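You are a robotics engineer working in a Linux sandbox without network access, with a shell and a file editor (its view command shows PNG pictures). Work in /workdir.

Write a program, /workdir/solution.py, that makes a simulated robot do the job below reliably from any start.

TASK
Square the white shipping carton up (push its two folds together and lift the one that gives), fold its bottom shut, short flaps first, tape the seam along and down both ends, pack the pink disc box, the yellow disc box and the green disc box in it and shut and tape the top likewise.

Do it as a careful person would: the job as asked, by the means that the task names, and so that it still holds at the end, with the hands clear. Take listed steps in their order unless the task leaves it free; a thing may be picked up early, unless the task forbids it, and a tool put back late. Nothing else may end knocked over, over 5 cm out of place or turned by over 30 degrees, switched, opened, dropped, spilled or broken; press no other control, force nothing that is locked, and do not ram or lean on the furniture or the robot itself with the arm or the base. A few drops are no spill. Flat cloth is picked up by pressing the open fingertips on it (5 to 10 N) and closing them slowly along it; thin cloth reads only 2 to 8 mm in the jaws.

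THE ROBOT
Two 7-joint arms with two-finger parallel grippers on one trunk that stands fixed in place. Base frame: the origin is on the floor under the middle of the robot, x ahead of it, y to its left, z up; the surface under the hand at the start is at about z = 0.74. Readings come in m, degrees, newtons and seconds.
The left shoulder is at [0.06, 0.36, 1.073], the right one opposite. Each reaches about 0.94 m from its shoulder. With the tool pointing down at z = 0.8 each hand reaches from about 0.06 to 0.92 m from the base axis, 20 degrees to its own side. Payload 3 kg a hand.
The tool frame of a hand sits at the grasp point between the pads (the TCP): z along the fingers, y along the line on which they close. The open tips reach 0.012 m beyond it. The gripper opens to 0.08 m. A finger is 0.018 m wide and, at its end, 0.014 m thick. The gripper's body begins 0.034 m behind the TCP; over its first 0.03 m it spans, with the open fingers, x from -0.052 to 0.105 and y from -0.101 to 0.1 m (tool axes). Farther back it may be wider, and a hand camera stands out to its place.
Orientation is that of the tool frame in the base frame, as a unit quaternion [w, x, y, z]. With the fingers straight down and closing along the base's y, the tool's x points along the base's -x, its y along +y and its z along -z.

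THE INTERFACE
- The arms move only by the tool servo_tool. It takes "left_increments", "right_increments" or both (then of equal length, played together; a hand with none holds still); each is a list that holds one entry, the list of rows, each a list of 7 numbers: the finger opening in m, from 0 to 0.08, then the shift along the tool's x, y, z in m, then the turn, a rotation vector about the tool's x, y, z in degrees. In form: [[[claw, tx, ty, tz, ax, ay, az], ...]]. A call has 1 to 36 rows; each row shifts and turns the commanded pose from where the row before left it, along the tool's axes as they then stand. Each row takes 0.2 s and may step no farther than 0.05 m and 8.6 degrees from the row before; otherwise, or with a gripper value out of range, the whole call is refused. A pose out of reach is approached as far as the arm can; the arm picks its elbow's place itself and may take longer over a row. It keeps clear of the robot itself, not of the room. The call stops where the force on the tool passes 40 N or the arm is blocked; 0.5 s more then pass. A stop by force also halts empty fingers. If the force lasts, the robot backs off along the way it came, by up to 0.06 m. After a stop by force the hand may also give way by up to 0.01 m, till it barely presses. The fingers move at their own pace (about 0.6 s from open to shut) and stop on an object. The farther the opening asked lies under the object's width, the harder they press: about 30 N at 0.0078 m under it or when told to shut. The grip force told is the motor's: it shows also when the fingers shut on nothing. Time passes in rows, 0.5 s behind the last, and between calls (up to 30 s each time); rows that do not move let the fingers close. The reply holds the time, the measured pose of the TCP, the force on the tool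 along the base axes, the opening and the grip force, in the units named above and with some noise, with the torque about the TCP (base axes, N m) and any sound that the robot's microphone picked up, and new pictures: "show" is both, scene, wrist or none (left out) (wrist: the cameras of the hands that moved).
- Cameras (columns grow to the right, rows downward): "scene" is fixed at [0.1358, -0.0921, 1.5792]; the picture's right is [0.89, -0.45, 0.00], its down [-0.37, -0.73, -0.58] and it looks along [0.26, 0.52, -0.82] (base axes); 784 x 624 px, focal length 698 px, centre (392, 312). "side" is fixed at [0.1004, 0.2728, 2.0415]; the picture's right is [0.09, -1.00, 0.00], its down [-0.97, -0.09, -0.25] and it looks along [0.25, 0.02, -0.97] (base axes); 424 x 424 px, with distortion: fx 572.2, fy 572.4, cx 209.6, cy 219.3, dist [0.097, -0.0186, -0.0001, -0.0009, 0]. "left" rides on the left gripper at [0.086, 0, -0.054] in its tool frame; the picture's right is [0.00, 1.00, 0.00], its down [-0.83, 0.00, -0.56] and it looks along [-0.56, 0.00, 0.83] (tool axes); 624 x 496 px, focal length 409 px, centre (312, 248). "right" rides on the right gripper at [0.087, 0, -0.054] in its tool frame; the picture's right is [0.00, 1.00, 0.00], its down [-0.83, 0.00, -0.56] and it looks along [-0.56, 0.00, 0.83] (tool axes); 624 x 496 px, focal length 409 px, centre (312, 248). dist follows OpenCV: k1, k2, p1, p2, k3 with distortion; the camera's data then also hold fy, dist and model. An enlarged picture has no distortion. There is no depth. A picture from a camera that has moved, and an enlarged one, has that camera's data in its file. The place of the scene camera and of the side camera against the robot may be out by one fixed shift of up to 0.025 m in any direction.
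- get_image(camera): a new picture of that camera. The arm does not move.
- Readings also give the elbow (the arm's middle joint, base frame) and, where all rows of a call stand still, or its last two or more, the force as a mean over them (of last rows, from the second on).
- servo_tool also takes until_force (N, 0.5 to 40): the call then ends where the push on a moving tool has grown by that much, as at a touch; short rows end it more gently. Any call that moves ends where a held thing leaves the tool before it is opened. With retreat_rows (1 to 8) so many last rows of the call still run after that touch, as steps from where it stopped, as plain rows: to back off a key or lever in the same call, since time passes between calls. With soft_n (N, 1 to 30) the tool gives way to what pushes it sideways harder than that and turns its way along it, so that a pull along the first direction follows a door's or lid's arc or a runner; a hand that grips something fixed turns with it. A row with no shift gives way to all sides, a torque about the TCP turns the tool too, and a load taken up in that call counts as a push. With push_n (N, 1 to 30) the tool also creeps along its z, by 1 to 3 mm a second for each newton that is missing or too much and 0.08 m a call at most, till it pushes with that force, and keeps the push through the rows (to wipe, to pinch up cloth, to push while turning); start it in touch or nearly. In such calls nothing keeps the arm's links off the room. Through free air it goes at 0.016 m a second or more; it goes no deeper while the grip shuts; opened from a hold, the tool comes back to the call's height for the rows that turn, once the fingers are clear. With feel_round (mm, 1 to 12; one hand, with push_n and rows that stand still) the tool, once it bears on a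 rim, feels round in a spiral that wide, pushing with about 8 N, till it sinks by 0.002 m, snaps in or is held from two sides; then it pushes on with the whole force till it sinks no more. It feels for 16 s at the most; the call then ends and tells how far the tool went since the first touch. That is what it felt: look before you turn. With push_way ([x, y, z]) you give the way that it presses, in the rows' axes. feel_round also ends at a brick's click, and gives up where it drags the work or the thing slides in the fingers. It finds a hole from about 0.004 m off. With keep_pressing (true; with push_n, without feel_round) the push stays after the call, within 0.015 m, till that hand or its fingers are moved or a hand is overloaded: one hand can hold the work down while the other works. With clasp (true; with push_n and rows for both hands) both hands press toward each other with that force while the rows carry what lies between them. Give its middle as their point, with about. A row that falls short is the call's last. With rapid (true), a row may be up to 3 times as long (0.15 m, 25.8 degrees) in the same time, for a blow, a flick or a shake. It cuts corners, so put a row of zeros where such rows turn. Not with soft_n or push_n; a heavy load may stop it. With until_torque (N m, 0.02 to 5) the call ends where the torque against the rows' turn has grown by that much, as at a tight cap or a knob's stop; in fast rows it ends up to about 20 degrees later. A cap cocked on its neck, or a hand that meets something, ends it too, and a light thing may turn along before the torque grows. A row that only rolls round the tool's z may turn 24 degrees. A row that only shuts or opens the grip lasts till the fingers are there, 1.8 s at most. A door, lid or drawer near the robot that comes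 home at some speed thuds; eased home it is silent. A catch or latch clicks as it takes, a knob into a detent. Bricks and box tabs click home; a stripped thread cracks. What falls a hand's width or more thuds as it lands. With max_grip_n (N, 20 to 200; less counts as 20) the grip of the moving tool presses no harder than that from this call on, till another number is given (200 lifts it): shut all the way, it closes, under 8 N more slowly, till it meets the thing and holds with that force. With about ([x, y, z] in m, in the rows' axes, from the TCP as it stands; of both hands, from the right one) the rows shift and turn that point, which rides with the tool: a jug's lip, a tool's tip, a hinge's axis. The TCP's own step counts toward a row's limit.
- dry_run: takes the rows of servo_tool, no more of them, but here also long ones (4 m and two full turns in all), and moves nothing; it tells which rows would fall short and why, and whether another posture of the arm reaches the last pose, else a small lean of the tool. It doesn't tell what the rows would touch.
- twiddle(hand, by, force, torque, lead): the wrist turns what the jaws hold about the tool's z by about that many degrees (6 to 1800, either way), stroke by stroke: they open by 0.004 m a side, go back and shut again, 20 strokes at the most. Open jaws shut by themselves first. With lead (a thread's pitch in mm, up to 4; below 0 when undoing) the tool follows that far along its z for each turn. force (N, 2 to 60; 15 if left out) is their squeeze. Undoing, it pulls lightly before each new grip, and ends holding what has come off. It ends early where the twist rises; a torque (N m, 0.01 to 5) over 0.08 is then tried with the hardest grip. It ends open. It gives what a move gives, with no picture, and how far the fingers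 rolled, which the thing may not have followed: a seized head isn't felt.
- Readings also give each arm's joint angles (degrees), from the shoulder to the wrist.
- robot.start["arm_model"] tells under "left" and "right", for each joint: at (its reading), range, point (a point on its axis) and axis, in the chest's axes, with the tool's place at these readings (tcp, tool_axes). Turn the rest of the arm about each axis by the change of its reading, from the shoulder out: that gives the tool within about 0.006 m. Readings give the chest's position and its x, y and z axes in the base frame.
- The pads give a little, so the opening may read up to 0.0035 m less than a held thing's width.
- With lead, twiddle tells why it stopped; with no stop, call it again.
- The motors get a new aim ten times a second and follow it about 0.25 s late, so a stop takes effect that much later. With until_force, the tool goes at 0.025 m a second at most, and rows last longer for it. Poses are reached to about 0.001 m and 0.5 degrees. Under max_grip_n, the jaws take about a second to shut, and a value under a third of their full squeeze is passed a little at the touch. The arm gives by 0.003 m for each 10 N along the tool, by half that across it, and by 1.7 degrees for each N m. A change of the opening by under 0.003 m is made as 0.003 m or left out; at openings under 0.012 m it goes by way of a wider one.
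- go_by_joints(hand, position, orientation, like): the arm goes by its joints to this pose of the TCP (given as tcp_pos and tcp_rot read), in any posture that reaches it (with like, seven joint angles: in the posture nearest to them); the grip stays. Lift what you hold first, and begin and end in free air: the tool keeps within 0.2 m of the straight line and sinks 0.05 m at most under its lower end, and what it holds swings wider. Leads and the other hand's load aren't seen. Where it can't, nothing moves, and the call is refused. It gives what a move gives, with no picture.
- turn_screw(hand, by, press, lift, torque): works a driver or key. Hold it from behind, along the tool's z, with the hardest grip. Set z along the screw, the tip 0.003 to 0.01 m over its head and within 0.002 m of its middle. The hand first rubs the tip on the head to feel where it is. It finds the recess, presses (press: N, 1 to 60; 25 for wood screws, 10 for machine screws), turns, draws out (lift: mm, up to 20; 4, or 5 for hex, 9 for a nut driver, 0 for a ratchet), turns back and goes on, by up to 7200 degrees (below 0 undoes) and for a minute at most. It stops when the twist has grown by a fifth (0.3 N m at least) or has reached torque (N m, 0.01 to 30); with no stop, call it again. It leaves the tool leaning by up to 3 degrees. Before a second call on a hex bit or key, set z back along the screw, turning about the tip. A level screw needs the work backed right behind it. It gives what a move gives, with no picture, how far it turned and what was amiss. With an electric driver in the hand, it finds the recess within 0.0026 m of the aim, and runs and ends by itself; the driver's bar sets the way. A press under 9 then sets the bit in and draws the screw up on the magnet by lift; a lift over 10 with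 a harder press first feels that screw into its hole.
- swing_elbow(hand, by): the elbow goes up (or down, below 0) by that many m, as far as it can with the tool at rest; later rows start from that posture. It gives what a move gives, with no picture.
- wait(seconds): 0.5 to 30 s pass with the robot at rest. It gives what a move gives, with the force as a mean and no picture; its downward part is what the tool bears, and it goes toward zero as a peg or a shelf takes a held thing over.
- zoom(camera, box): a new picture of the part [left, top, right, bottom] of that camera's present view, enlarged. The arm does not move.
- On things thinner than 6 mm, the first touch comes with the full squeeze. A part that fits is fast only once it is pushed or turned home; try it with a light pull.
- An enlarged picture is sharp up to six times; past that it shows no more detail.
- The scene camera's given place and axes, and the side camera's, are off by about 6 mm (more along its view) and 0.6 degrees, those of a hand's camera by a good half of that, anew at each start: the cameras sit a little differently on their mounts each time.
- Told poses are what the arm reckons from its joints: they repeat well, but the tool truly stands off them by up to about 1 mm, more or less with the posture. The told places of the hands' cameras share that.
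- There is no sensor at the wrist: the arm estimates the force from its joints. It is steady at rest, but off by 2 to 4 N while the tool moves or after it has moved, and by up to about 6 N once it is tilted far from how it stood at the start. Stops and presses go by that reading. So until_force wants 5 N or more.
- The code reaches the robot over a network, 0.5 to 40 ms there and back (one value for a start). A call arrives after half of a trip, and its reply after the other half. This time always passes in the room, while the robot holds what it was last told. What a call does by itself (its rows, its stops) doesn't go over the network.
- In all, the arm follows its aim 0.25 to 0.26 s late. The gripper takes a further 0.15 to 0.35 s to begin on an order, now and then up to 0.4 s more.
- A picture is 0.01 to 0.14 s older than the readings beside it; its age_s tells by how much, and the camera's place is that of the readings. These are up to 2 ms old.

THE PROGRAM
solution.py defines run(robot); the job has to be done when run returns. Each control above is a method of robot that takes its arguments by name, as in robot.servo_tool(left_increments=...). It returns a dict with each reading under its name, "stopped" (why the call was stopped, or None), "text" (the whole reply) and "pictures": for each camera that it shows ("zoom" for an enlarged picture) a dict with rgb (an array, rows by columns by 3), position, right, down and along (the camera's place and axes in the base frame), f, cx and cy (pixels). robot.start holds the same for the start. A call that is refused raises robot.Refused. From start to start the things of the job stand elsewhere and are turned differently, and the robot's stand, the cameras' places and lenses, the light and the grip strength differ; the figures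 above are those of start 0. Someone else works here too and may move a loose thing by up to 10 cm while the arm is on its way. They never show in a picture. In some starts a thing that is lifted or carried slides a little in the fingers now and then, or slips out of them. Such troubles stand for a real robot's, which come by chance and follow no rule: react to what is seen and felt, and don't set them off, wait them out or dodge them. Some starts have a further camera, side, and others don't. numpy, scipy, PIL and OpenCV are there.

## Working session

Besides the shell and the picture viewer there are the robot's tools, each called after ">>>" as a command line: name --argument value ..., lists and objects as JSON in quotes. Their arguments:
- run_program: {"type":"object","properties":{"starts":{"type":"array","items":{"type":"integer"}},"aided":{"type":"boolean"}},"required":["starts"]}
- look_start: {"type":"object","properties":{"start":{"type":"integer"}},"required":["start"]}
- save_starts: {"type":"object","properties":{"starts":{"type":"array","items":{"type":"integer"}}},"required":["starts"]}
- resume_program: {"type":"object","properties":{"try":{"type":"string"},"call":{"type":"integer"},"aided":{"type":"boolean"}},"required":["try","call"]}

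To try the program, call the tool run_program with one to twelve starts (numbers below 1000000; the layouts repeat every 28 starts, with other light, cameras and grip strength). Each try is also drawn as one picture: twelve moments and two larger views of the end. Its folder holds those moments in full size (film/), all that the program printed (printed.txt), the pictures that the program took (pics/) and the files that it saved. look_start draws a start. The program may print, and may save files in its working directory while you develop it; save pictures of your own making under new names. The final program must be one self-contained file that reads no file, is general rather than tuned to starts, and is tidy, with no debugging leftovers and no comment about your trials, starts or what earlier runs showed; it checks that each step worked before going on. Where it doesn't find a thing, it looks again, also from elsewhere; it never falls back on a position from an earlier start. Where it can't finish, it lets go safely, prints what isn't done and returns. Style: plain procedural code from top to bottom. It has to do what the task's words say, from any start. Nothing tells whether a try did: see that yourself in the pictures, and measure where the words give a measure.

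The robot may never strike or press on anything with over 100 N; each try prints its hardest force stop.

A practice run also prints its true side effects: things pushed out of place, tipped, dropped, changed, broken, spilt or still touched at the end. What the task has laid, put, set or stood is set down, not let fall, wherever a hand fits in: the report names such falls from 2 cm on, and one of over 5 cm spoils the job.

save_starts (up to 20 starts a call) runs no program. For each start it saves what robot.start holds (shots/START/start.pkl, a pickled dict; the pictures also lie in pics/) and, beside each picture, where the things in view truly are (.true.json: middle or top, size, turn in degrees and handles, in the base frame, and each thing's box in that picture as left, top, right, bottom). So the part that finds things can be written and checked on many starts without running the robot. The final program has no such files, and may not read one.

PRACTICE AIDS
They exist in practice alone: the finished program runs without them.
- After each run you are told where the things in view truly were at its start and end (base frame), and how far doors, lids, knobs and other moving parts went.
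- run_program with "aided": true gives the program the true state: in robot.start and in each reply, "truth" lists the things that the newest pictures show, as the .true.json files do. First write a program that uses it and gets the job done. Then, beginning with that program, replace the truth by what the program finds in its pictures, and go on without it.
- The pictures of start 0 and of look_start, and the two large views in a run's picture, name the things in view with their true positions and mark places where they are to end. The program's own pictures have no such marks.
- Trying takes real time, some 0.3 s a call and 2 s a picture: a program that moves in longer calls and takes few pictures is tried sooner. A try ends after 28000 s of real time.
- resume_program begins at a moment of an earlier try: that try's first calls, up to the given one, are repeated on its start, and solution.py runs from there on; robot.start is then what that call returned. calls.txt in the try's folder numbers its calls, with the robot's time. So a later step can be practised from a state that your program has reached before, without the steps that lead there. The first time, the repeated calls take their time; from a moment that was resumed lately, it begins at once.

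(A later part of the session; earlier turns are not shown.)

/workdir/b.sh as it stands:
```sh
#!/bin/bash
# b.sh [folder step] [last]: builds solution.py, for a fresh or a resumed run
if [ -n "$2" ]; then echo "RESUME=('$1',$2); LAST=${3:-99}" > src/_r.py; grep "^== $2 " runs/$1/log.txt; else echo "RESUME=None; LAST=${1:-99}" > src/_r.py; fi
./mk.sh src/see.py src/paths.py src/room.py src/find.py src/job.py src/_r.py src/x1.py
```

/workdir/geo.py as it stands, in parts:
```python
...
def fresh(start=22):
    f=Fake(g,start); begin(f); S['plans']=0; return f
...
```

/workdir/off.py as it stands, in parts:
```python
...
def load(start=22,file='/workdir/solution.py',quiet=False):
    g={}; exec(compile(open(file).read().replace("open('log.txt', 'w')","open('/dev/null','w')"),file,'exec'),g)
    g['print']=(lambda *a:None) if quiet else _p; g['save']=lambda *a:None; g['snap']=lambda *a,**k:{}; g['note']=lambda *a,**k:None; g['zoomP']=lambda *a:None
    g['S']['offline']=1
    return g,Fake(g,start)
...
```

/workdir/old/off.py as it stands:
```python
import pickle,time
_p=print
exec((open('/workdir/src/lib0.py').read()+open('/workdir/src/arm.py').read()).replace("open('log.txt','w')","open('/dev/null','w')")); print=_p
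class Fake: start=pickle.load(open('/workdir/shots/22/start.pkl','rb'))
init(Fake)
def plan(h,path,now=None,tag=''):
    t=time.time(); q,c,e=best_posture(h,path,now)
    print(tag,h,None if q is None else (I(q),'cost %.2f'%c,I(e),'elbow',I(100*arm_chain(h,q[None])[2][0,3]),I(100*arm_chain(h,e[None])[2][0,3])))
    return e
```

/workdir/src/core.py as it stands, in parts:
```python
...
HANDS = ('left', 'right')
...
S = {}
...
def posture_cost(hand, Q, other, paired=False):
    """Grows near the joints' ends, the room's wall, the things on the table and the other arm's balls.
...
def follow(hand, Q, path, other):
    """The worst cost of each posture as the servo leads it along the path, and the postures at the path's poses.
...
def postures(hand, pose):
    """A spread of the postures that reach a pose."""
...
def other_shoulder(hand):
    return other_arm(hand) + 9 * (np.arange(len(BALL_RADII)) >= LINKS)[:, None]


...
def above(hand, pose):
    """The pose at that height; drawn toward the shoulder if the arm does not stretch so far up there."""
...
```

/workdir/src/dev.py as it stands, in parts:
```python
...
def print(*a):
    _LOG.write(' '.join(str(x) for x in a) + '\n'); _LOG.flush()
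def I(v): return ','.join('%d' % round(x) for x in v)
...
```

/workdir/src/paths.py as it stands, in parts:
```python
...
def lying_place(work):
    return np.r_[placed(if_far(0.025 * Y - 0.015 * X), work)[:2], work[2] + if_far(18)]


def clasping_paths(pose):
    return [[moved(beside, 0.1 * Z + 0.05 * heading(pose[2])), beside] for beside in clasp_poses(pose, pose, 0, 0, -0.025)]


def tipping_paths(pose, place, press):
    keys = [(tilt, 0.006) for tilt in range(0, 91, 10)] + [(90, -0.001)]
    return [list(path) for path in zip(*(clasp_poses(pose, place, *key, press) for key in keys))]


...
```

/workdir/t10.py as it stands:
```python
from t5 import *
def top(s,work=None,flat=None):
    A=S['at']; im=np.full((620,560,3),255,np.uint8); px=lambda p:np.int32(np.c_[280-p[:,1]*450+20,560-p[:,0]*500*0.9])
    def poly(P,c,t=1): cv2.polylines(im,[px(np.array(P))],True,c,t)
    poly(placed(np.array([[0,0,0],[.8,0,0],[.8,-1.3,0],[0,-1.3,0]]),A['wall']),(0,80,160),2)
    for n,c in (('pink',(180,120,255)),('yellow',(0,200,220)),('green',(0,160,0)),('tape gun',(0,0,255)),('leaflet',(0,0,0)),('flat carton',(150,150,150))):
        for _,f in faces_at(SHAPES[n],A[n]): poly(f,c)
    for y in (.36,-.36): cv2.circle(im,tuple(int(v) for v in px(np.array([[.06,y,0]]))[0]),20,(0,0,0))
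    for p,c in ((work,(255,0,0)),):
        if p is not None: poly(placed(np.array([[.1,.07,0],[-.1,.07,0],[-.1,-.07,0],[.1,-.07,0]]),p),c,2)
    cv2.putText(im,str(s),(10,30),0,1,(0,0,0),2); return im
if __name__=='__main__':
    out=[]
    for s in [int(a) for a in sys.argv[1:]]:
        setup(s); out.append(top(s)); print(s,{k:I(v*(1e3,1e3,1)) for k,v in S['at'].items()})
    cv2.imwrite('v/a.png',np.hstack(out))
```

```bash
cd /workdir && cat geo.py t5.py && cat > t22.py <<'E'
from t5 import *
import geo; G=geo.g
s=0; fresh(s); S.update(pickle.load(open('v/layouts.pkl','rb'))[s]); S['lead']='left'
for pose,k in (((.429,.120,-6),1),((.411,.156,0),0),((.393,.084,6),0),((.411,.120,6),0)):
    pose=np.array(pose); near=pose+(-0.012,0,-3); hand=HANDS[k]
    path=[f+p[::3] for f,p in zip(clasping_paths(near),tipping_paths(near,lying_place(pose),0))][k]
    path=[above(hand,path[0])]+path; Q=postures(hand,path[0]); c,tr=follow(hand,Q,path,other_shoulder(hand)); i=c.argmin()
    print(hand,pose,c[i]); 
    for q,p in zip(tr[i],path): print('  ',I(p[0]*1e3),I(q),'%.1f'%posture_cost(hand,q[None],other_shoulder(hand)[0])[0])
print(S['arms']['left']['range'],S['arms']['right']['range'])
E
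python3 t22.py
```

```text
import numpy as np, itertools
from off import load
g,_=load(quiet=True); globals().update({k:v for k,v in g.items() if k not in ('print',)})
def box(x,y,z,R=np.eye(3),t=np.zeros(3),name=''):
    lo,hi=np.array([x,y,z]).T; return (t+R@((lo+hi)/2),R,(hi-lo)/2,name)
def hand(pose,fingers=True):
    p,R,o=pose
    b=[((-.021,.021),(-.102,.102),(-.064,-.034),'body'),((-.03,.03),(-.1,.1),(-.1,-.064),'body2'),((-.052,-.02),(-.022,.022),(-.08,-.045),'block'),
       ((.075,.111),(-.019,.019),(-.085,-.05),'cam'),((.03,.09),(-.008,.008),(-.115,-.075),'stalk'),((-.045,.045),(-.045,.045),(-.29,-.1),'link')]
    if fingers: b+=[((-.009,.009),(o/2,o/2+.014),(-.034,.012),'f1'),((-.009,.009),(-o/2-.014,-o/2),(-.034,.012),'f2')]
    return [box(x,y,z,R,p,n) for x,y,z,n in b]
U=np.array([v for v in itertools.product(np.linspace(-1,1,11),repeat=3) if sum(abs(np.array(v))==1)>=2])
def pts(b): return b[0]+(U*b[2])@b[1].T
def sd(P,b):
    q=np.abs((P-b[0])@b[1])-b[2]; return np.linalg.norm(np.maximum(q,0),axis=1)+np.minimum(q.max(1),0)
def sat(a,b):
    ax=np.vstack([a[1].T,b[1].T,np.cross(a[1].T[:,None],b[1].T[None]).reshape(-1,3)]); n=np.linalg.norm(ax,axis=1); ax=ax[n>1e-6]/n[n>1e-6,None]
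    return (np.abs(ax@(a[0]-b[0]))-np.abs(ax@a[1])@a[2]-np.abs(ax@b[1])@b[2]).max()
def gap(A,B): return min((round(sat(a,b)*1000,1),a[3],b[3]) for a in A for b in B)
def flap(rim,inward,half,width,angle,drop=0,name='flap'):
    d=sin(angle)*inward+cos(angle)*Z; side=np.cross(Z,inward); R=np.column_stack([d,side,np.cross(d,side)])
    return box((0,.07),(-width,width),(-.0015,.0015),R,rim-half*inward-drop*Z,name)
def walls(rim,ahead,h=0.1):
    R=np.column_stack([ahead,np.cross(Z,ahead),Z])
    return [box((-.103,.103),(s*.0715-.0015,s*.0715+.0015),(-h,0),R,rim,'long') for s in (1,-1)]+[box((s*.1015-.0015,s*.1015+.0015),(-.073,.073),(-h,-.0035),R,rim,'short') for s in (1,-1)]
from off import Fake
NB='col s1 s2 sh up el el f3 f2 b13 b6 b0 wr t245 t2 t15 hb hb hb cam tip'.split()
def fresh(start=22):
    f=Fake(g,start); begin(f); S['plans']=0; return f
def why(hand,track,other=None):
    low,high=np.array(S['arms'][hand]['range']).T; low[3]=25
    for k,q in enumerate(track):
        a=arm_balls(hand,q[None])[0]; m=np.minimum(q-low,high-q); w=S['wall'][1]-a@S['wall'][0]-BALL_RADII
        s='  %s %-30s lim q%d %2d wall %s %d low %d'%(hand[0],I(q),m.argmin()+1,m.min(),NB[w.argmin()],w.min()*1000,((a[:,2]-BALL_RADII)[:13].min()-TABLE)*1000)
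        if other is not None:
            b=other[min(k,len(other)-1)]; G=np.linalg.norm(a[:,None]-b[None],axis=2)-BALL_RADII[:,None]-BALL_RADII; G[13:,13:]=1
            i,j=np.unravel_index(G.argmin(),G.shape); s+=' gap %s-%s %d'%(NB[i],NB[j],G.min()*1000)
        print(s)
def best_pair(left,right,show=True):
    found=[]
    for way in plan('left',left,other_arm('left')+[0,-5,0])[:5]:
        found+=[(way[0]+s[0],way,s) for s in plan('right',right,arm_balls('left',way[1]))[:1]]
    if not found: return 99
    c,l,r=min(found,key=lambda e:e[0])
    if show: print('ranks %.1f %.1f'%(l[0],r[0])); why('left',l[1]); why('right',r[1],arm_balls('left',l[1]))
    return c
import os; os.environ['OMP_NUM_THREADS']='1'; os.environ['OPENBLAS_NUM_THREADS']='1'
os.system('./b.sh')
from geo import *
from lay import things
import pickle,time,sys
from multiprocessing import Pool
def setup(s):
    f=fresh(s); st=f.start; S['casts']={}; S['mounts']=np.zeros((2,6))
    V=[prepare(c,st['pictures'][c]) for c in ('scene','left','right')]
    yaw,near,left=find_table(V); S['inward']=heading(yaw); S['corner']=near*heading(yaw)+left*heading(yaw+90)+TABLE*Z; S['wall']=(heading(yaw+90),left+.012)
    T,B=things(s); A=S['at']={c:np.r_[b['centre'][:2],b['yaw']] for c,b in zip(COLOURS,B)}; A['wall']=np.r_[S['corner'][:2],yaw]
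    sh,sp=SHAPES['leaflet'],SPOTS['leaflet']; A['leaflet']=best_fit(V[1:],sh,search(V,sp,table_places(.013,.3,.65),yaw+np.arange(-25,26,5)))
    if s<12:
        pics,_=pickle.load(open('runs/053_start%d/g01_survey.pkl'%s,'rb')); A['leaflet']=spot('leaflet',None,[prepare(c,pics[c]) for c in HANDS])[0]
    if s==19: A['leaflet']=np.array([.8,.2,0])
    g=T.get('red tape gun'); sh,sp=SHAPES['tape gun'],SPOTS['tape gun']
    A['tape gun']=np.r_[g['centre'][:2],g['yaw']] if g else best_fit(V[1:],sh,search(V,sp,table_places(.013),yaw+np.arange(-40,41,5)))
    c=T['white shipping carton']; A['flat carton']=np.r_[(np.array(c['centre'])+0.07*heading(c['yaw']))[:2],c['yaw']+90]
    S['lane']=S['wall'][1]-placed(0*Z,A['tape gun'])@S['wall'][0]
    return f
def job(s):
    setup(s); t=time.time(); A=S['at']; K=[1e3,1e3,1]; o='%2d'%s
    try:
        w=choose_work_place(); o+=' | work %s %s %.0fs'%(I(w*K),S['dbg'],time.time()-t); t=time.time()
        p=choose_flat_place(A['flat carton'],w); o+=' | flat %s>%s %s %.0fs'%(I(A['flat carton']*K),I(p*K),S['dbg'],time.time()-t)
        return o,dict(A,work=w,target=p)
    except Snag as e: return o+' none',dict(A)
if __name__=='__main__':
    L=[int(a) for a in sys.argv[1:]] or range(28)
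    R=[]
    with Pool(2) as P:
        for r in P.imap(job,L,1): R.append(r); print(r[0],flush=True)
    pickle.dump({s:r[1] for s,r in zip(L,R)},open('v/places.pkl','wb'))
right [ 0.429  0.12  -6.   ] 21.710980889263308
   413,33,1139 -20,-49,63,146,121,42,-48 0.2
   413,33,1013 -31,-47,82,149,144,47,-67 0.5
   363,41,913 -35,-50,99,152,165,50,-76 21.7
   367,66,919 -36,-50,100,148,164,47,-75 21.7
   404,61,967 -43,-28,91,144,126,48,-47 0.5
   443,56,957 -73,-25,107,135,106,67,-19 0.7
   475,54,890 -102,-42,126,122,106,95,1 1.0
left [0.411 0.156 0.   ] 20.963724641252945
   413,242,1139 2,-45,-6,162,71,62,-64 0.3
   413,242,1013 6,-28,-9,167,83,57,-89 0.5
   363,244,913 7,-15,-12,173,93,59,-112 20.9
   361,219,919 10,-17,-8,173,99,57,-111 21.0
   396,218,967 9,-19,-7,163,73,59,-60 0.3
   433,217,957 7,-2,-8,147,60,72,-31 0.0
   464,217,890 5,22,-8,130,57,87,-12 0.0
left [0.393 0.084 6.   ] 21.21329067089247
   386,171,1139 38,-55,-14,169,72,26,-51 2.0
   386,171,1013 50,-39,-29,170,104,25,-96 1.0
   336,168,913 50,-22,-34,176,124,42,-122 21.2
   337,143,919 53,-21,-30,174,131,41,-123 21.0
   372,145,967 58,-28,-36,167,88,30,-59 0.6
   409,147,957 58,-11,-46,155,70,56,-26 0.2
   439,150,890 52,25,-47,138,78,92,-15 0.1
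left [0.411 0.12  6.   ] 21.15941896712058
   404,207,1139 21,-51,-9,167,73,41,-57 0.5
   404,207,1013 27,-34,-18,170,95,39,-89 0.7
   354,204,913 29,-19,-22,176,112,49,-116 21.2
   355,179,919 33,-19,-18,174,119,47,-116 21.1
   390,181,967 33,-23,-20,166,83,44,-58 0.5
   427,183,957 31,-6,-26,152,68,64,-28 0.1
   457,186,890 27,21,-27,135,69,87,-13 0.0
[[-164.0, 164.0], [-99.0, 99.0], [-164.0, 164.0], [6.0, 174.0], [-164.0, 164.0], [-33.0, 179.0], [-209.0, 119.0]] [[-164.0, 164.0], [-99.0, 99.0], [-164.0, 164.0], [6.0, 174.0], [-164.0, 164.0], [-33.0, 179.0], [-209.0, 119.0]]
```

```bash
cd /workdir && (nohup python3 sim.py $(seq 0 27) > v/sim_b.txt 2>&1 &) ; sleep 8; ./b.sh 089_start36 13; tail -25 runs/089_start36/log.txt | cut -c1-170
```

```text
== 13 pack the green box t=856 call=350 g=46 cpu=138
     truth  ftf=-59 btf=-60 | C 644,-180,791 yaw -6 tilt 90
     inside [0.0, 0.0]
     inside [0.0]
SNAG not done pack the green box
  see gree 832,85,0 q0.00 err -80,179,-37
  see gree 912,-93,127 q0.77 err 0,1,0
SNAG Trouble while trying to pack the green box: the right arm has no posture for the next move.
   <snag> ftf=-59 rw=87 btf=-60 rbf=90 fbf=90 bbf=90 lbf=90 | C 644,-180,791 yaw -6 tilt 90
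[snag] t=923.3 | L p=474,46,1282 e=0,1,0 F=0,2,1 q=8,-14,23,104,11,79,-31 | R p=760,-161,1094 e=0,2,-1 F=0,1,3 q=19,41,-7,54,8,90,33
  see stancart 640,-249,-6,-3,2,0,-57,-59 q0.69 err 0,3,0
     truth  ftf=-59 btf=-60 | C 644,-180,791 yaw -6 tilt 90
     inside [0.0, 0.0]
     inside [0.0]
SNAG not done pack the green box
  see gree 832,85,0 q0.00 err -80,179,-37
  see gree 912,-93,127 q0.76 err 0,1,0
SNAG Trouble while trying to pack the green box: the right arm has no posture for the next move.
   <snag> ftf=-59 rw=87 btf=-60 rbf=90 fbf=90 bbf=90 lbf=90 | C 644,-180,791 yaw -6 tilt 90
[snag] t=954.4 | L p=475,46,1283 e=1,0,1 F=1,-1,1 q=8,-14,24,104,11,80,-31 | R p=760,-163,1096 e=-1,1,0 F=-1,0,2 q=18,41,-6,54,7,90,33
  see stancart 640,-249,-6,-3,2,0,-57,-59 q0.69 err 0,3,0
     truth  ftf=-59 btf=-60 lw=87 | C 644,-180,791 yaw -6 tilt 90
     inside [0.0, 0.0]
     inside [0.0]
SNAG not done pack the green box
FAILED pack the green box
```

>>> run_program --starts '[36]' --aided true

```text
start 36: the program ran to its end; ended at 47 s after 33 calls; force stops 0; side effects: none; picture: runs/090_start36/film.png
truly, at the start (base frame, m): white shipping carton middle [0.673, -0.295, 0.741], turned -132.0 degrees; disc box middle [0.757, -0.081, 0.778], turned 158.0 degrees; white shipping carton inside top [0.64, -0.265, 0.813], turned -132.0 degrees; disc box middle [0.874, -0.2, 0.778], turned 93.0 degrees; disc box middle [0.912, -0.094, 0.778], turned -53.0 degrees; white shipping carton back bottom flap middle [0.516, -0.342, 0.75], turned to 0.0 degrees (shut 90.0, open 0.0); white shipping carton right bottom flap middle [0.499, -0.366, 0.744], turned to -0.0 degrees (shut 90.0, open 0.0); white shipping carton back wall middle [0.58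, -0.399, 0.75], turned to 178.0 degrees (shut 90.0, open 0.0); white shipping carton right wall middle [0.559, -0.422, 0.744], turned to 2.0 degrees (shut 90.0, open 0.0); white shipping carton front bottom flap middle [0.61, -0.238, 0.741], turned to 0.0 degrees (shut 90.0, open 0.0); white shipping carton left bottom flap middle [0.633, -0.218, 0.747], turned to 0.0 degrees (shut 90.0, open 0.0); white shipping carton back top flap middle [0.643, -0.456, 0.75], turned to 0.0 degrees (shut 90.0, open 0.0); white shipping carton right top flap middle [0.62, -0.476, 0.744], turned to -0.0 degrees (shut 90.0, open 0.0); white shipping carton left wall middle [0.694, -0.273, 0.747], turned to 2.0 degrees (shut 90.0, open 0.0); white shipping carton front top flap middle [0.737, -0.353, 0.741], turned to 0.0 degrees (shut 90.0, open 0.0); white shipping carton left top flap middle [0.754, -0.328, 0.747], turned to 0.0 degrees (shut 90.0, open 0.0)
truly, at the end (base frame, m): disc box middle [0.757, -0.081, 0.778], turned 158.0 degrees; white shipping carton inside top [0.64, -0.265, 0.813], turned -132.0 degrees; disc box middle [0.874, -0.2, 0.778], turned 93.0 degrees; disc box middle [0.912, -0.094, 0.778], turned -53.0 degrees; red tape gun middle [0.492, -0.641, 0.769], turned -49.0 degrees; folded baby t-shirt middle [0.295, -0.75, 0.79], turned -135.0 degrees; folded baby t-shirt middle [0.292, -0.753, 0.77], turned -134.0 degrees; white shipping carton right bottom flap middle [0.499, -0.366, 0.744], turned to -0.0 degrees (shut 90.0, open 0.0); white shipping carton right wall middle [0.559, -0.422, 0.744], turned to 2.0 degrees (shut 90.0, open 0.0); folded baby t-shirt middle [0.298, -0.749, 0.75], turned -136.0 degrees; white shipping carton back bottom flap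 middle [0.516, -0.342, 0.75], turned to 0.0 degrees (shut 90.0, open 0.0); white shipping carton back wall middle [0.58, -0.399, 0.75], turned to 178.0 degrees (shut 90.0, open 0.0); white shipping carton right top flap middle [0.62, -0.476, 0.744], turned to -0.0 degrees (shut 90.0, open 0.0); white shipping carton back top flap middle [0.643, -0.456, 0.75], turned to 0.0 degrees (shut 90.0, open 0.0)
truly, parts that move: white shipping carton back bottom flap turns from 90 (shut) to 0 (open) degrees: 0 at the start, 0 to 0 on the way, 0 at the end; white shipping carton right bottom flap turns from 90 (shut) to 0 (open) degrees: -0 at the start, -0 to -0 on the way, -0 at the end; white shipping carton back wall turns from 90 (shut) to 0 (open) degrees: 178 at the start, 178 to 178 on the way, 178 at the end; white shipping carton right wall turns from 90 (shut) to 0 (open) degrees: 2 at the start, 2 to 2 on the way, 2 at the end; white shipping carton front bottom flap turns from 90 (shut) to 0 (open) degrees: 0 at the start, 0 to 0 on the way, 0 at the end; white shipping carton left bottom flap turns from 90 (shut) to 0 (open) degrees: 0 at the start, 0 to 0 on the way, 0 at the end; white shipping carton back top flap turns from 90 (shut) to 0 (open) degrees: 0 at the start, 0 to 0 on the way, 0 at the end; white shipping carton right top flap turns from 90 (shut) to 0 (open) degrees: -0 at the start, -0 to -0 on the way, -0 at the end
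```

>>> resume_program --try "089_start36" --call 350 --aided true

```text
start 36: the program ran to its end; ended at 977 s after 86 calls; force stops 0; side effects: none; picture: runs/091_start36/film.png
truly, at the start (base frame, m): white shipping carton middle [0.673, -0.295, 0.741], turned -132.0 degrees; disc box middle [0.757, -0.081, 0.778], turned 158.0 degrees; white shipping carton inside top [0.64, -0.265, 0.813], turned -132.0 degrees; disc box middle [0.874, -0.2, 0.778], turned 93.0 degrees; disc box middle [0.912, -0.094, 0.778], turned -53.0 degrees; white shipping carton back bottom flap middle [0.516, -0.342, 0.75], turned to 0.0 degrees (shut 90.0, open 0.0); white shipping carton right bottom flap middle [0.499, -0.366, 0.744], turned to -0.0 degrees (shut 90.0, open 0.0); white shipping carton back wall middle [0.58, -0.399, 0.75], turned to 178.0 degrees (shut 90.0, open 0.0); white shipping carton right wall middle [0.559, -0.422, 0.744], turned to 2.0 degrees (shut 90.0, open 0.0); white shipping carton front bottom flap middle [0.61, -0.238, 0.741], turned to 0.0 degrees (shut 90.0, open 0.0); white shipping carton left bottom flap middle [0.633, -0.218, 0.747], turned to 0.0 degrees (shut 90.0, open 0.0); white shipping carton back top flap middle [0.643, -0.456, 0.75], turned to 0.0 degrees (shut 90.0, open 0.0); white shipping carton right top flap middle [0.62, -0.476, 0.744], turned to -0.0 degrees (shut 90.0, open 0.0); white shipping carton left wall middle [0.694, -0.273, 0.747], turned to 2.0 degrees (shut 90.0, open 0.0); white shipping carton front top flap middle [0.737, -0.353, 0.741], turned to 0.0 degrees (shut 90.0, open 0.0); white shipping carton left top flap middle [0.754, -0.328, 0.747], turned to 0.0 degrees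 (shut 90.0, open 0.0)
truly, at the end (base frame, m): white shipping carton middle [0.644, -0.179, 0.791], turned -6.0 degrees; disc box middle [0.692, -0.225, 0.784], turned 174.0 degrees; white shipping carton inside top [0.637, -0.25, 0.747], turned -6.0 degrees; disc box middle [0.874, -0.2, 0.778], turned 93.0 degrees; disc box middle [0.912, -0.094, 0.778], turned -53.0 degrees; white shipping carton left top flap middle [0.54, -0.241, 0.873], turned to 1.3 degrees (shut 90.0, open 0.0); white shipping carton right top flap middle [0.74, -0.261, 0.873], turned to 1.0 degrees (shut 90.0, open 0.0); white shipping carton front top flap middle [0.647, -0.149, 0.86], turned to -58.9 degrees (shut 90.0, open 0.0); white shipping carton back top flap middle [0.633, -0.353, 0.859], turned to -59.6 degrees (shut 90.0, open 0.0); white shipping carton back wall middle [0.636, -0.322, 0.792], turned to 92.8 degrees (shut 90.0, open 0.0); white shipping carton left wall middle [0.539, -0.241, 0.791], turned to 87.2 degrees (shut 90.0, open 0.0); white shipping carton right wall middle [0.741, -0.261, 0.791], turned to 87.2 degrees (shut 90.0, open 0.0); white shipping carton left bottom flap middle [0.574, -0.243, 0.745], turned to 89.7 degrees (shut 90.0, open 0.0); white shipping carton front bottom flap middle [0.64, -0.215, 0.742], turned to 90.1 degrees (shut 90.0, open 0.0); white shipping carton back bottom flap middle [0.64, -0.287, 0.742], turned to 89.9 degrees (shut 90.0, open 0.0); white shipping carton right bottom flap middle [0.706, -0.259, 0.745], turned to 89.7 degrees (shut 90.0, open 0.0)
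truly, parts that move: white shipping carton back bottom flap turns from 90 (shut) to 0 (open) degrees: 0 at the start, -1.9 to 90.4 on the way, 89.9 at the end; white shipping carton right bottom flap turns from 90 (shut) to 0 (open) degrees: -0 at the start, -0 to 106.4 on the way, 89.7 at the end; white shipping carton back wall turns from 90 (shut) to 0 (open) degrees: 178 at the start, 48.7 to 178 on the way, 92.8 at the end; white shipping carton right wall turns from 90 (shut) to 0 (open) degrees: 2 at the start, 2 to 131.3 on the way, 87.2 at the end; white shipping carton front bottom flap turns from 90 (shut) to 0 (open) degrees: 0 at the start, -1.5 to 90.3 on the way, 90.1 at the end; white shipping carton left bottom flap turns from 90 (shut) to 0 (open) degrees: 0 at the start, 0 to 109.7 on the way, 89.7 at the end; white shipping carton back top flap turns from 90 (shut) to 0 (open) degrees: 0 at the start, -108.7 to 2.9 on the way, -59.6 at the end; white shipping carton right top flap turns from 90 (shut) to 0 (open) degrees: -0 at the start, -0 to 1.3 on the way, 1 at the end
```

```bash
cd /workdir; cut -c1-190 runs/091_start36/log.txt | head -40; cat v/sim_b.txt; pgrep -f sim.py | wc -l
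```

```text
== 13 pack the green box t=855 call=350 g=46 cpu=0
  see gree 832,85,0 q0.00 err -80,179,-37
  see gree 912,-93,127 q0.80 err 0,1,0
SNAG Trouble while trying to pack the green box: the right arm has no posture for the next move.
   <snag> ftf=-59 rw=87 btf=-60 rbf=90 fbf=90 bbf=90 lbf=90 | C 644,-179,791 yaw -6 tilt 90
[snag] t=868.9 | L p=474,46,1282 e=0,0,0 F=2,1,2 q=10,-14,22,104,11,79,-30 | R p=760,-164,1096 e=0,-1,1 F=0,2,1 q=21,41,-11,54,11,91,32
  see stancart 640,-248,-6,-3,2,1,-58,-59 q0.73 err 0,2,0
     truth  ftf=-59 btf=-60 | C 644,-179,791 yaw -6 tilt 90
     inside [0.0, 0.0]
     inside [0.0]
SNAG not done pack the green box
  see gree 832,85,0 q0.00 err -80,179,-37
  see gree 912,-93,127 q0.79 err 0,1,0
SNAG Trouble while trying to pack the green box: the right arm has no posture for the next move.
   <snag> ftf=-59 rw=87 btf=-60 rbf=90 fbf=90 bbf=90 lbf=90 | C 644,-179,791 yaw -6 tilt 90
[snag] t=898.0 | L p=474,46,1282 e=0,0,1 F=2,0,1 q=9,-14,23,104,11,79,-31 | R p=760,-164,1096 e=0,0,0 F=0,3,1 q=22,40,-12,56,11,90,31
  see stancart 640,-249,-6,-3,2,0,-58,-59 q0.73 err 0,2,0
     truth  ftf=-59 btf=-60 lw=87 | C 644,-179,791 yaw -6 tilt 90
     inside [0.0, 0.0]
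     inside [0.0]
SNAG not done pack the green box
  see gree 832,85,0 q0.00 err -80,179,-37
  see gree 912,-93,127 q0.79 err 0,1,0
SNAG Trouble while trying to pack the green box: the right arm has no posture for the next move.
   <snag> ftf=-59 rw=87 btf=-60 rbf=90 fbf=90 bbf=90 lbf=90 | C 644,-179,791 yaw -6 tilt 90
[snag] t=929.9 | L p=474,46,1282 e=0,0,0 F=0,0,1 q=8,-14,23,104,11,79,-31 | R p=760,-164,1095 e=0,0,0 F=2,2,2 q=20,41,-9,54,9,90,32
  see stancart 640,-248,-6,-3,2,1,-58,-59 q0.72 err 0,2,0
     truth  ftf=-59 btf=-60 | C 644,-179,791 yaw -6 tilt 90
     inside [0.0, 0.0]
     inside [0.0]
SNAG not done pack the green box
  see gree 832,85,0 q0.00 err -80,179,-37
  see gree 912,-93,127 q0.79 err 0,1,0
SNAG Trouble while trying to pack the green box: the right arm has no posture for the next move.
   <snag> ftf=-59 rw=87 btf=-60 rbf=90 fbf=90 bbf=90 lbf=90 | C 644,-179,791 yaw -6 tilt 90
[snag] t=957.4 | L p=474,45,1282 e=0,0,0 F=0,0,1 q=8,-14,24,104,11,79,-31 | R p=759,-163,1095 e=-1,0,0 F=1,2,2 q=19,41,-7,54,8,91,33
  see stancart 640,-248,-6,-3,2,0,-58,-59 q0.72 err 0,2,0
     truth  ftf=-59 btf=-60 | C 644,-179,791 yaw -6 tilt 90
     inside [0.0, 0.0]
     inside [0.0]
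 0 ok 68s | W 429,138,0 0.7+3.2 F 435,195,15 4.4+3.4 R24 R25 | 
 1 ok 40s | W 542,134,0 0.4+0.2 F 623,165,-9 0.8+1.0 green 548,405,112 R24 R25 | 
 2 ok 42s | W 559,86,0 0.6+0.1 F 562,122,-20 2.1+1.0 pink 604,334,118 R24 R25 | 
 3 ok 53s | [0]SNAG elbow 6,-70,-13,165,-12,85,3 [0]SNAG elbow 6,-70,-13,165,-12,85,3 [0]SNAG elbow 6,-70,-13,165,-12,85,3 W 494,51,0 0.6+0.7 F 445,91,5 1.2+1.1 R24 R25 pink 402,461,150 | 
 4 ok 41s | W 528,126,0 0.1+0.2 F 555,180,-10 1.0+1.1 R43 R25 | 
 5 ok 49s | W 512,109,0 0.0+0.3 F 445,98,5 1.2+1.2 R24 R25 green 529,583,-122 | 
 6 ok 35s | W 511,118,6 0.1+0.5 F 483,160,15 1.5+1.0 R24 R25 | 
 7 ok 50s | W 505,93,0 0.2+0.4 F 475,105,10 0.5+0.9 R24 R25 green 446,505,14 | 
 8 FAIL 13 79s | W 628,-254,-12 7.3+1.7 F 565,-327,-25 1.5+1.6 R24 R45 pink 757,-81,158 yellow 874,-200,93 [13]SNAG the Rarm has no posture for the next move | 
 9 ok 63s | W 533,147,0 0.3+0.3 F 530,165,-25 2.4+1.7 pink 486,357,166 R33 R25 yellow 608,516,-154 | 
10 ok 56s | W 588,102,0 0.8+0.4 F 555,135,-25 2.3+1.4 yellow 520,247,-56 R24 R25 pink 528,449,-24 | 
11 ok 46s | W 541,114,0 0.3+0.2 F 664,223,0 2.7+1.1 green 679,365,43 R24 R25 yellow 470,312,47 | 3:wall=2
12 ok 43s | W 546,102,0 0.2+0.1 F 519,136,10 1.3+0.9 R24 R25 pink 534,450,178 | 
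13 ok 49s | W 530,84,0 0.4+0.1 F 500,90,0 1.0+1.0 R24 R25 yellow 510,474,35 | 
14 ok 46s | W 562,111,0 0.4+0.2 F 599,211,-15 1.6+1.1 R24 R25 yellow 597,514,-165 [16]SNAG elbow -61,66,71,128,-43,30,-57 [16]SNAG elbow -61,66,71,128,-43,30,-57 [16]SNAG elbow -61,66,71,128,-43,30,-57 [16]SNAG elbow -59,67,68,128,-45,29,-57 [16]SNAG elbow -59,67,68,128,-45,29,-57 [16]SNAG elbow -59,67,68,128,-45,29,-57 [16]SNAG elbow -64,65,76,129,-41,34,-56 [16]SNAG elbow -64,65,76,129,-41,34,-56 [16]SNAG elbow -64,65,76,129,-41,34,-56 [16]SNAG elbow -72,60,101,122,-29,53,-51 [16]SNAG elbow -72,60,101,122,-29,53,-51 [16]SNAG elbow -72,60,101,122,-29,53,-51 | 16:wall=-128
15 ok 50s | W 527,101,0 0.4+0.2 F 440,92,5 0.6+1.0 R24 R25 | 
16 ok 58s | W 537,99,0 0.3+0.1 F 525,60,0 0.1+0.9 R24 R25 pink 677,457,-19 | 11:wall=3
17 ok 60s | W 509,90,0 0.1+0.3 F 526,132,-30 1.8+1.1 R33 R25 pink 474,536,153 yellow 683,506,26 | 11:wall=3
18 ok 34s | W 533,89,0 0.1+0.1 F 477,84,1 -0.9+1.1 R24 R25 | 
19 ok 46s | W 532,141,0 0.1+0.3 F 558,207,-20 1.2+1.2 R33 R25 | 
20 ok 64s | W 502,106,0 0.2+0.5 F 565,220,-25 3.5+1.6 yellow 600,391,64 R33 R25 pink 623,484,180 | 
21 ok 41s | W 525,102,0 0.1+0.2 F 500,119,-35 2.0+1.1 R43 R25 | 0:wall=0
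22 ok 33s | W 525,88,0 0.2+0.2 F 539,125,-5 0.5+1.0 R33 R25 | 6:rlim2=-4 12:wall=3
23 ok 41s | W 559,97,0 0.5+0.1 F 532,54,0 0.4+0.9 R24 R25 yellow 670,312,-9 | 
24 ok 30s | W 552,97,0 0.4+0.1 F 494,55,0 0.8+0.9 R24 R25 | 
25 ok 119s | W 638,-265,-6 6.5+1.8 F 655,-273,-10 1.5+2.1 yellow 766,-110,147 R43 R45 pink 811,-24,73 yellow 726,-90,147 green 906,-153,-31 green 886,-173,-31 | 3:rlim4=-72 9:rlim1=-5 13:rrank=13.2
26 ok 34s | W 528,106,0 0.1+0.2 F 570,175,-15 1.1+0.9 R43 R25 | 
27 ok 52s | W 487,95,0 0.2+0.8 F 475,110,5 0.9+1.3 R24 R25 | 
0
```

```bash
cd /workdir && python3 sim.py -v 8 14 > v/sim_c.txt 2>&1; grep -n "^ 8\|^14" v/sim_c.txt; grep "^\[13\]" v/sim_c.txt | head -30 | cut -c1-200; echo; grep "^\[16\]" v/sim_c.txt | cut -c1-200| head -20
```

```text
1: 8 FAIL 13
94:14 ok
[13]   reach left 0.0 s 12,-12,18,102,10,80,-38 -> 12,-12,18,102,10,80,-38
[13]   reach left 0.0 s 12,-12,18,102,10,80,-38 -> 12,-12,18,102,10,80,-38
[13]   reach right 0.1 s -32,0,36,115,5,70,46 -> -32,2,36,119,4,63,47
[13]SNAG the right arm has no posture for the next move
[13]PLAN right now -32,0,35,115,5,70,46 to 810,-195,1098 n=0  servo way 47.4
[13]PLAN left now 12,-12,18,102,10,80,-38 to 494,62,1282 n=44  servo way 0.0
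[13]  cost 0.0 jway 0,0,0,0,0,0,0 along 0,0,0
[13]  l 31,-11,1,102,7,80,-36          lim q4 71 wall hb 158 low 138 gap b0-f2 335
[13]  l 14,-11,16,102,10,80,-38        lim q4 71 wall hb 158 low 138 gap b0-f2 331
[13]PLAN right now -32,0,35,115,5,70,46 to 596,-315,1095 n=42  servo way 0.1
[13]  cost 0.0 jway 0,0,0,0,0,0,0 along 0,0,0
[13]  r 2,2,1,119,5,63,46              lim q4 54 wall hb 356 low 138 gap f2-hb 294
[13]  r -29,0,32,115,5,70,46           lim q4 59 wall hb 356 low 138 gap wr-hb 296
[13]   reach right 0.0 s 8,-42,13,127,15,85,-36 -> 8,-42,13,127,15,85,-36
[13]   reach left 0.7 s -6,1,-7,113,-1,73,-11 -> -6,1,-7,113,-1,73,-11
[13]   reach left 0.2 s 1,19,-13,91,4,71,105 -> -1,40,-10,102,10,39,102
[13]   reach left 0.3 J 23,-7,2,123,0,64,-156 -> 23,21,1,134,-1,25,-155
[13]   reach right 0.5 s 6,-18,28,116,10,77,-25 -> 6,-18,28,116,10,77,-25
[13]   reach left 0.0 s 2,-32,6,130,6,79,-48 -> 2,-32,6,130,6,79,-48

[16]   reach right 1.6 s 41,5,-26,108,6,80,15 -> 44,12,-23,106,10,74,20
[16]   reach left 1.8 s -30,-20,57,126,19,66,17 -> -36,35,51,129,33,25,-111
[16]SNAG elbow -61,66,71,128,-43,30,-57
[16]SNAG elbow -61,66,71,128,-43,30,-57
[16]SNAG elbow -61,66,71,128,-43,30,-57
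[16]SNAG elbow -59,67,68,128,-45,29,-57
[16]SNAG elbow -59,67,68,128,-45,29,-57
[16]SNAG elbow -59,67,68,128,-45,29,-57
[16]   
[16]SNAG elbow -64,65,76,129,-41,34,-56
[16]SNAG elbow -64,65,76,129,-41,34,-56
[16]SNAG elbow -64,65,76,129,-41,34,-56
[16]SNAG elbow -72,60,101,122,-29,53,-51
[16]SNAG elbow -72,60,101,122,-29,53,-51
[16]SNAG elbow -72,60,101,122,-29,53,-51
[16]   reach right 0.0 s 53,-16,-13,116,-3,76,-14 -> 53,-16,-13,116,-3,76,-14
[16]   reach left 1.1 J -35,-40,33,129,24,85,-65 -> -35,-40,33,129,24,85,-65
[16]     truth 
[16]   reach right 0.0 s 50,-42,-13,127,-6,83,-16 -> 50,-42,-13,127,-6,83,-16
[16]   reach left 0.2 s -12,39,50,73,-33,76,-144 -> -12,39,49,75,-33,74,-144
```

```bash
cd /workdir && cat off.py; python3 t10.py 8 25
```

```text
"""Kinematic stand-in: python3 off.py [start] runs solution.py without physics."""
import pickle,time,sys,numpy as np
from scipy.spatial.transform import Rotation
_p=print
class Refused(Exception): pass
class Fake:
    Refused=Refused
    def __init__(s,g,start):
        s.g=g; s.start=pickle.load(open('/workdir/shots/%d/start.pkl'%start,'rb')); s.t=0; s.n=0; s.offline=True
        s.q={h:np.array(s.start[h+'_joint angles'],float) for h in g['HANDS']}; s.w={h:0.08 for h in s.q}; s.cmd={}; s.watch=None
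    def pose(s,h):
        p,R=s.g['arm_chain'](h,s.q[h][None])[:2]; return p[0],Rotation.from_matrix(R[0]).as_matrix()
    def reply(s,text=''):
        s.n+=1; r=dict(stopped=None,text=text,time_s=s.t,pictures={})
        for h in s.q:
            p,R=s.pose(h); x,y,z,w=Rotation.from_matrix(R).as_quat()
            r.update({h+'_tcp_pos':p.tolist(),h+'_tcp_rot':[w,x,y,z],h+'_ft_force':[0,0,0],h+'_torque':[0,0,0],h+'_gripper_width':s.w[h],h+'_joint angles':s.q[h].tolist(),h+'_finger_force':0})
        return r
    def servo_tool(s,left_increments=None,right_increments=None,**k):
        inc={h:v[0] for h,v in (('left',left_increments),('right',right_increments)) if v}
        for i in range(len(next(iter(inc.values())))):
            for h in inc:
                r=inc[h][i]; assert np.linalg.norm(r[1:4])<=0.05 and np.linalg.norm(r[4:])<=8.6 and 0<=r[0]<=0.08,r
                p,R=s.cmd.get(h) or s.g['S'].get('cmd0',{}).get(h) or (np.array(s.start[h+'_tcp_pos']),Rotation.from_quat(np.roll(s.start[h+'_tcp_rot'],-1)).as_matrix())
                p=p+R@r[1:4]; R=R@Rotation.from_rotvec(r[4:],degrees=True).as_matrix(); s.cmd[h]=(p,R); s.w[h]=r[0]
                s.q[h]=s.g['arm_solve'](h,s.q[h][None],p,R,4)[0][0]
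            s.t+=0.2
            if s.watch: s.watch(s)
        s.t+=0.5
        return s.reply()
    def go_by_joints(s,hand,position,orientation,like):
        s.q[hand]=np.array(like); s.cmd[hand]=s.pose(hand); s.t+=4; return s.reply()
    def swing_elbow(s,hand,by): return s.reply()
    def wait(s,seconds): s.t+=seconds; return s.reply()
    def get_image(s,camera):
        r=s.reply(); r['pictures']={camera:s.start['pictures'][camera]}; return r
    def zoom(s,camera,box):
        r=s.reply(); r['pictures']={'zoom':s.start['pictures'][camera]}; return r
def load(start=22,file='/workdir/solution.py',quiet=False):
    g={}; exec(compile(open(file).read().replace("open('log.txt', 'w')","open('/dev/null','w')"),file,'exec'),g)
    g['print']=(lambda *a:None) if quiet else _p; g['save']=lambda *a:None; g['snap']=lambda *a,**k:{}; g['note']=lambda *a,**k:None; g['zoomP']=lambda *a:None
    g['S']['offline']=1
    return g,Fake(g,start)
if __name__=='__main__':
    g,f=load(int(sys.argv[1]) if len(sys.argv)>1 else 22); t=time.time(); g['run'](f); print('ok: %d calls, %.0f s, cpu %.1f'%(f.n,f.t,time.time()-t))
8 {'pink': '757,-81,158', 'yellow': '874,-200,93', 'green': '912,-94,-53', 'wall': '816,100,-44', 'leaflet': '811,-481,-49', 'tape gun': '492,-641,-49', 'flat carton': '626,-347,-42'}
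25 {'pink': '811,-24,73', 'yellow': '766,-110,147', 'green': '906,-153,-31', 'wall': '794,91,-44', 'leaflet': '882,-446,-30', 'tape gun': '435,-573,-38', 'flat carton': '720,-366,-30'}
```

View /workdir/runs/091_start36/film.png

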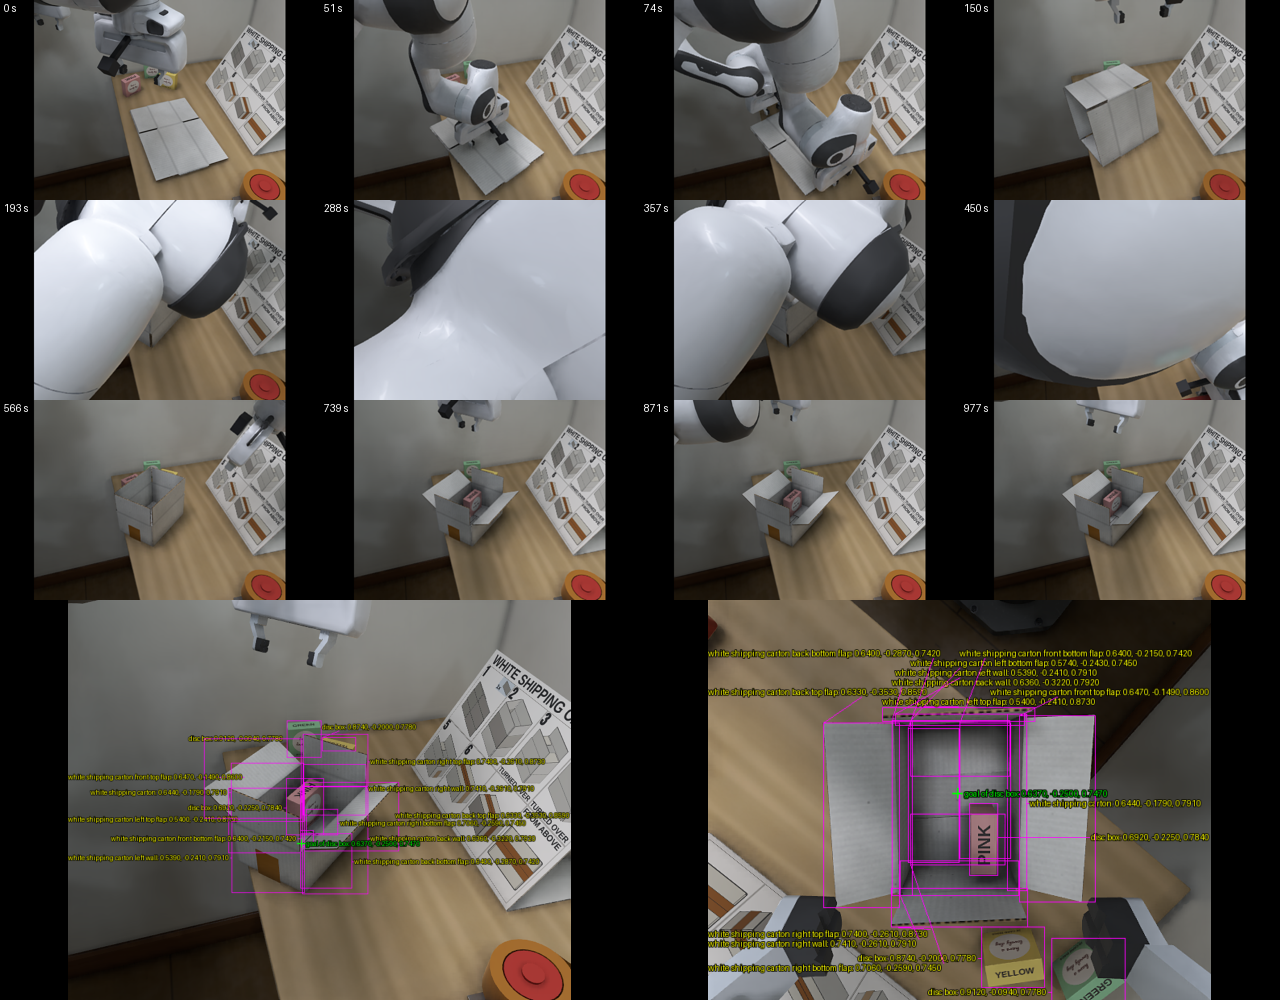

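```bash
cd /workdir && sed -n '/^== 11/,/^== 13/p' runs/089_start36/log.txt | cut -c1-200; cat gv.py; grep -h "inside" runs/08[039]_*/log.txt | sort | uniq -c | sort -rn | head -50 | awk '{printf "%s ", $0} END {print ""}' | tr -s ' '
```

```text
== 11 pack the pink box t=591 call=223 g=21 cpu=84
  see pink 757,-81,158 q0.68 err 0,0,0
  again pink 756,-80,158 q0.75 err -1,1,0
   shift pink 757,-81,158 757,-61,143 askew -52
  again pink 756,-80,158 q0.77 err -1,1,0
SNAG Trouble while trying to pack the pink box: a move was stopped: stopped in row 5 (right hand): the force on the tool changed by as much as was asked; the commanded pose now lies on the row's line,
   <snag> ftf=-59 rw=87 fbf=90 rbf=90 bbf=90 lbf=90 btf=-60 | C 644,-179,791 yaw -6 tilt 90
[snag] t=614.7 | L p=378,17,1276 e=1,0,-1 F=2,-1,0 q=21,-26,20,117,11,74,-7 | R p=745,-75,822 e=0,0,0 F=0,2,1 q=36,59,-10,66,-22,64,-65
  see stancart 640,-249,-6,-3,2,0,-58,-59 q0.76 err 0,2,0
     truth  ftf=-59 btf=-60 | C 644,-179,791 yaw -6 tilt 90
     inside [0.0, 0.0]
     inside [0.0]
SNAG not done pack the pink box
  see pink 757,-81,-22 q0.67 err 1,1,0
  again pink 755,-81,-23 q0.76 err -1,1,-1
   shift pink 757,-81,-22 757,-61,-37 askew -52
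  again pink 756,-81,-23 q0.73 err 0,1,-1
     !! t=663.1 right hand out of reach, approached as far as the arm can: row 3 (row 3: the arm is stretched; short by 0.01 m and 0.0 degrees)
     ?? t=666.2 right drift from 35,81,-13,24,-13,91,-58 to 41,39,-13,63,-18,93,-60 not 33,79,-14,-10,-16,124,-70
  see pink 752,-86,94 q0.75 err 0,1,0
  again pink 751,-85,94 q0.64 err -1,2,0
   shift pink 752,-86,94 752,-66,94 askew 0
  again pink 752,-86,94 q0.56 err 0,1,0
     !! t=698.6 right hand out of reach, approached as far as the arm can: row 5 (row 5: the arm is stretched; short by 0.01 m and 0.0 degrees)
     ?? t=701.5 right drift from 34,78,-8,26,-18,90,-60 to 38,40,-8,59,-22,95,-63 not 34,76,-3,-6,-27,122,-74
  see pink 754,-66,95 q0.78 err 0,1,1
  again pink 754,-68,94 q0.87 err 0,-1,0
  again pink 753,-67,95 q0.85 err -1,0,1
  again stancart 640,-249,-6,-2,2,1,-59,-58 q0.77 err 0,1,0
[in] t=733.5 | R p=679,-224,817 e=0,1,0 F=1,1,3 g=30.8
  see stancart 640,-248,-6,-3,2,1,-58,-59 q0.72 err 0,2,0
     truth  ftf=-59 btf=-59 lw=87 | C 644,-179,791 yaw -6 tilt 90
     inside [0.1, 0.17]
== 12 pack the yellow box t=745 call=305 g=38 cpu=111
  see yell 874,-199,94 q0.77 err 0,1,1
   reach right rank 7.4 J 3,42,19,56,-28,80,-103 -> -14,58,23,75,-36,38,-146 
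  again yell 872,-198,93 q0.75 err -2,2,0
   shift yellow 874,-199,94 834,-319,139 askew 30
     !! t=784.8 right hand out of reach, approached as far as the arm can: row 1 (row 1: the arm is stretched; short by 0.004 m and 0.0 degrees)
  again yell 874,-199,93 q0.66 err 0,1,0
     !! t=786.5 right hand out of reach, approached as far as the arm can: row 1 (row 1: the arm is stretched; short by 0.006 m and 0.0 degrees)
     !! t=787.2 right hand out of reach, approached as far as the arm can: row 1 (row 1: the arm is stretched; short by 0.004 m and 0.0 degrees)
     ?? t=796.3 right drift from 14,81,-2,26,-12,68,-105 to 1,54,2,78,-10,33,-159 not 4,112,4,-26,-7,79,-166
  see yell 829,-322,-13 q0.68 err 1,2,0
  again yell 825,-322,-13 q0.82 err -3,2,0
  again yell 826,-322,-13 q0.71 err -2,2,0
  again stancart 640,-249,-5,-2,0,1,-59,-58 q0.73 err 0,2,1
[in] t=846.2 | R p=673,-280,818 e=0,0,0 F=0,0,2 g=30.8
  see stancart 640,-249,-6,-3,2,0,-58,-59 q0.68 err 0,3,0
     truth  ftf=-59 btf=-60 | C 644,-180,791 yaw -6 tilt 90
     inside [0.19, 0.19]
== 13 pack the green box t=856 call=350 g=46 cpu=138
"""gv.py folder n [n...]: draws the noted poses into the looks of a run -> v/a.png"""
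import sys,os; os.environ['OMP_NUM_THREADS']='1'
from vis import *
for f in ('paths','room'): exec(open('src/%s.py'%f).read())
def getg(folder,n):
    pics,T,K=pickle.load(open('runs/%s/g%02d.pkl'%(folder,n),'rb')); S.update(K)
    return [dict(prepare(c,p),rgb=p['rgb']) for c,p in pics.items() if c in HANDS],T
if __name__=='__main__':
    out=[]
    for n in sys.argv[2:]:
        V,T=getg(sys.argv[1],int(n.rstrip('-')))
        out+=draw(V,[] if n.endswith('-') else [(SHAPES[k],p) for k,p in S['at'].items() if k in SHAPES])
    if len(out)%2: out.append(out[0]*0)
    cv2.imwrite('v/a.png',np.vstack([np.hstack(out[i:i+2])[100:] for i in range(0,len(out),2)]))
 22 inside [0.0, 0.0] 11 inside [0.0] 9 inside [0.17, 0.17] 9 inside [0.1, 0.21] 7 inside [0.17, 0.19] 6 inside [0.19, 0.21] 5 inside [0.19, 0.19] 4 inside [0.19, 0.17] 4 inside [0.15, 0.19] 4 inside [0.1, 0.19] 3 inside [0.15, 0.21] 2 inside [0.17, 0.21] 2 inside [0.15, 0.17] 2 inside [0.15, 0.12] 2 inside [0.12, 0.19] 1 inside [0.19, 0.12] 1 inside [0.19, 0.04] 1 inside [0.17, 0.1] 1 inside [0.17, 0.15] 1 inside [0.17, 0.12] 1 inside [0.17, 0.0] 1 inside [0.15, 0.04] 1 inside [0.12, 0.21] 1 inside [0.12, 0.1] 1 inside [0.12, 0.17] 1 inside [0.12, 0.15] 1 inside [0.12, 0.12] 1 inside [0.1, 0.23] 1 inside [0.1, 0.17] 1 inside [0.1, 0.12] 
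```

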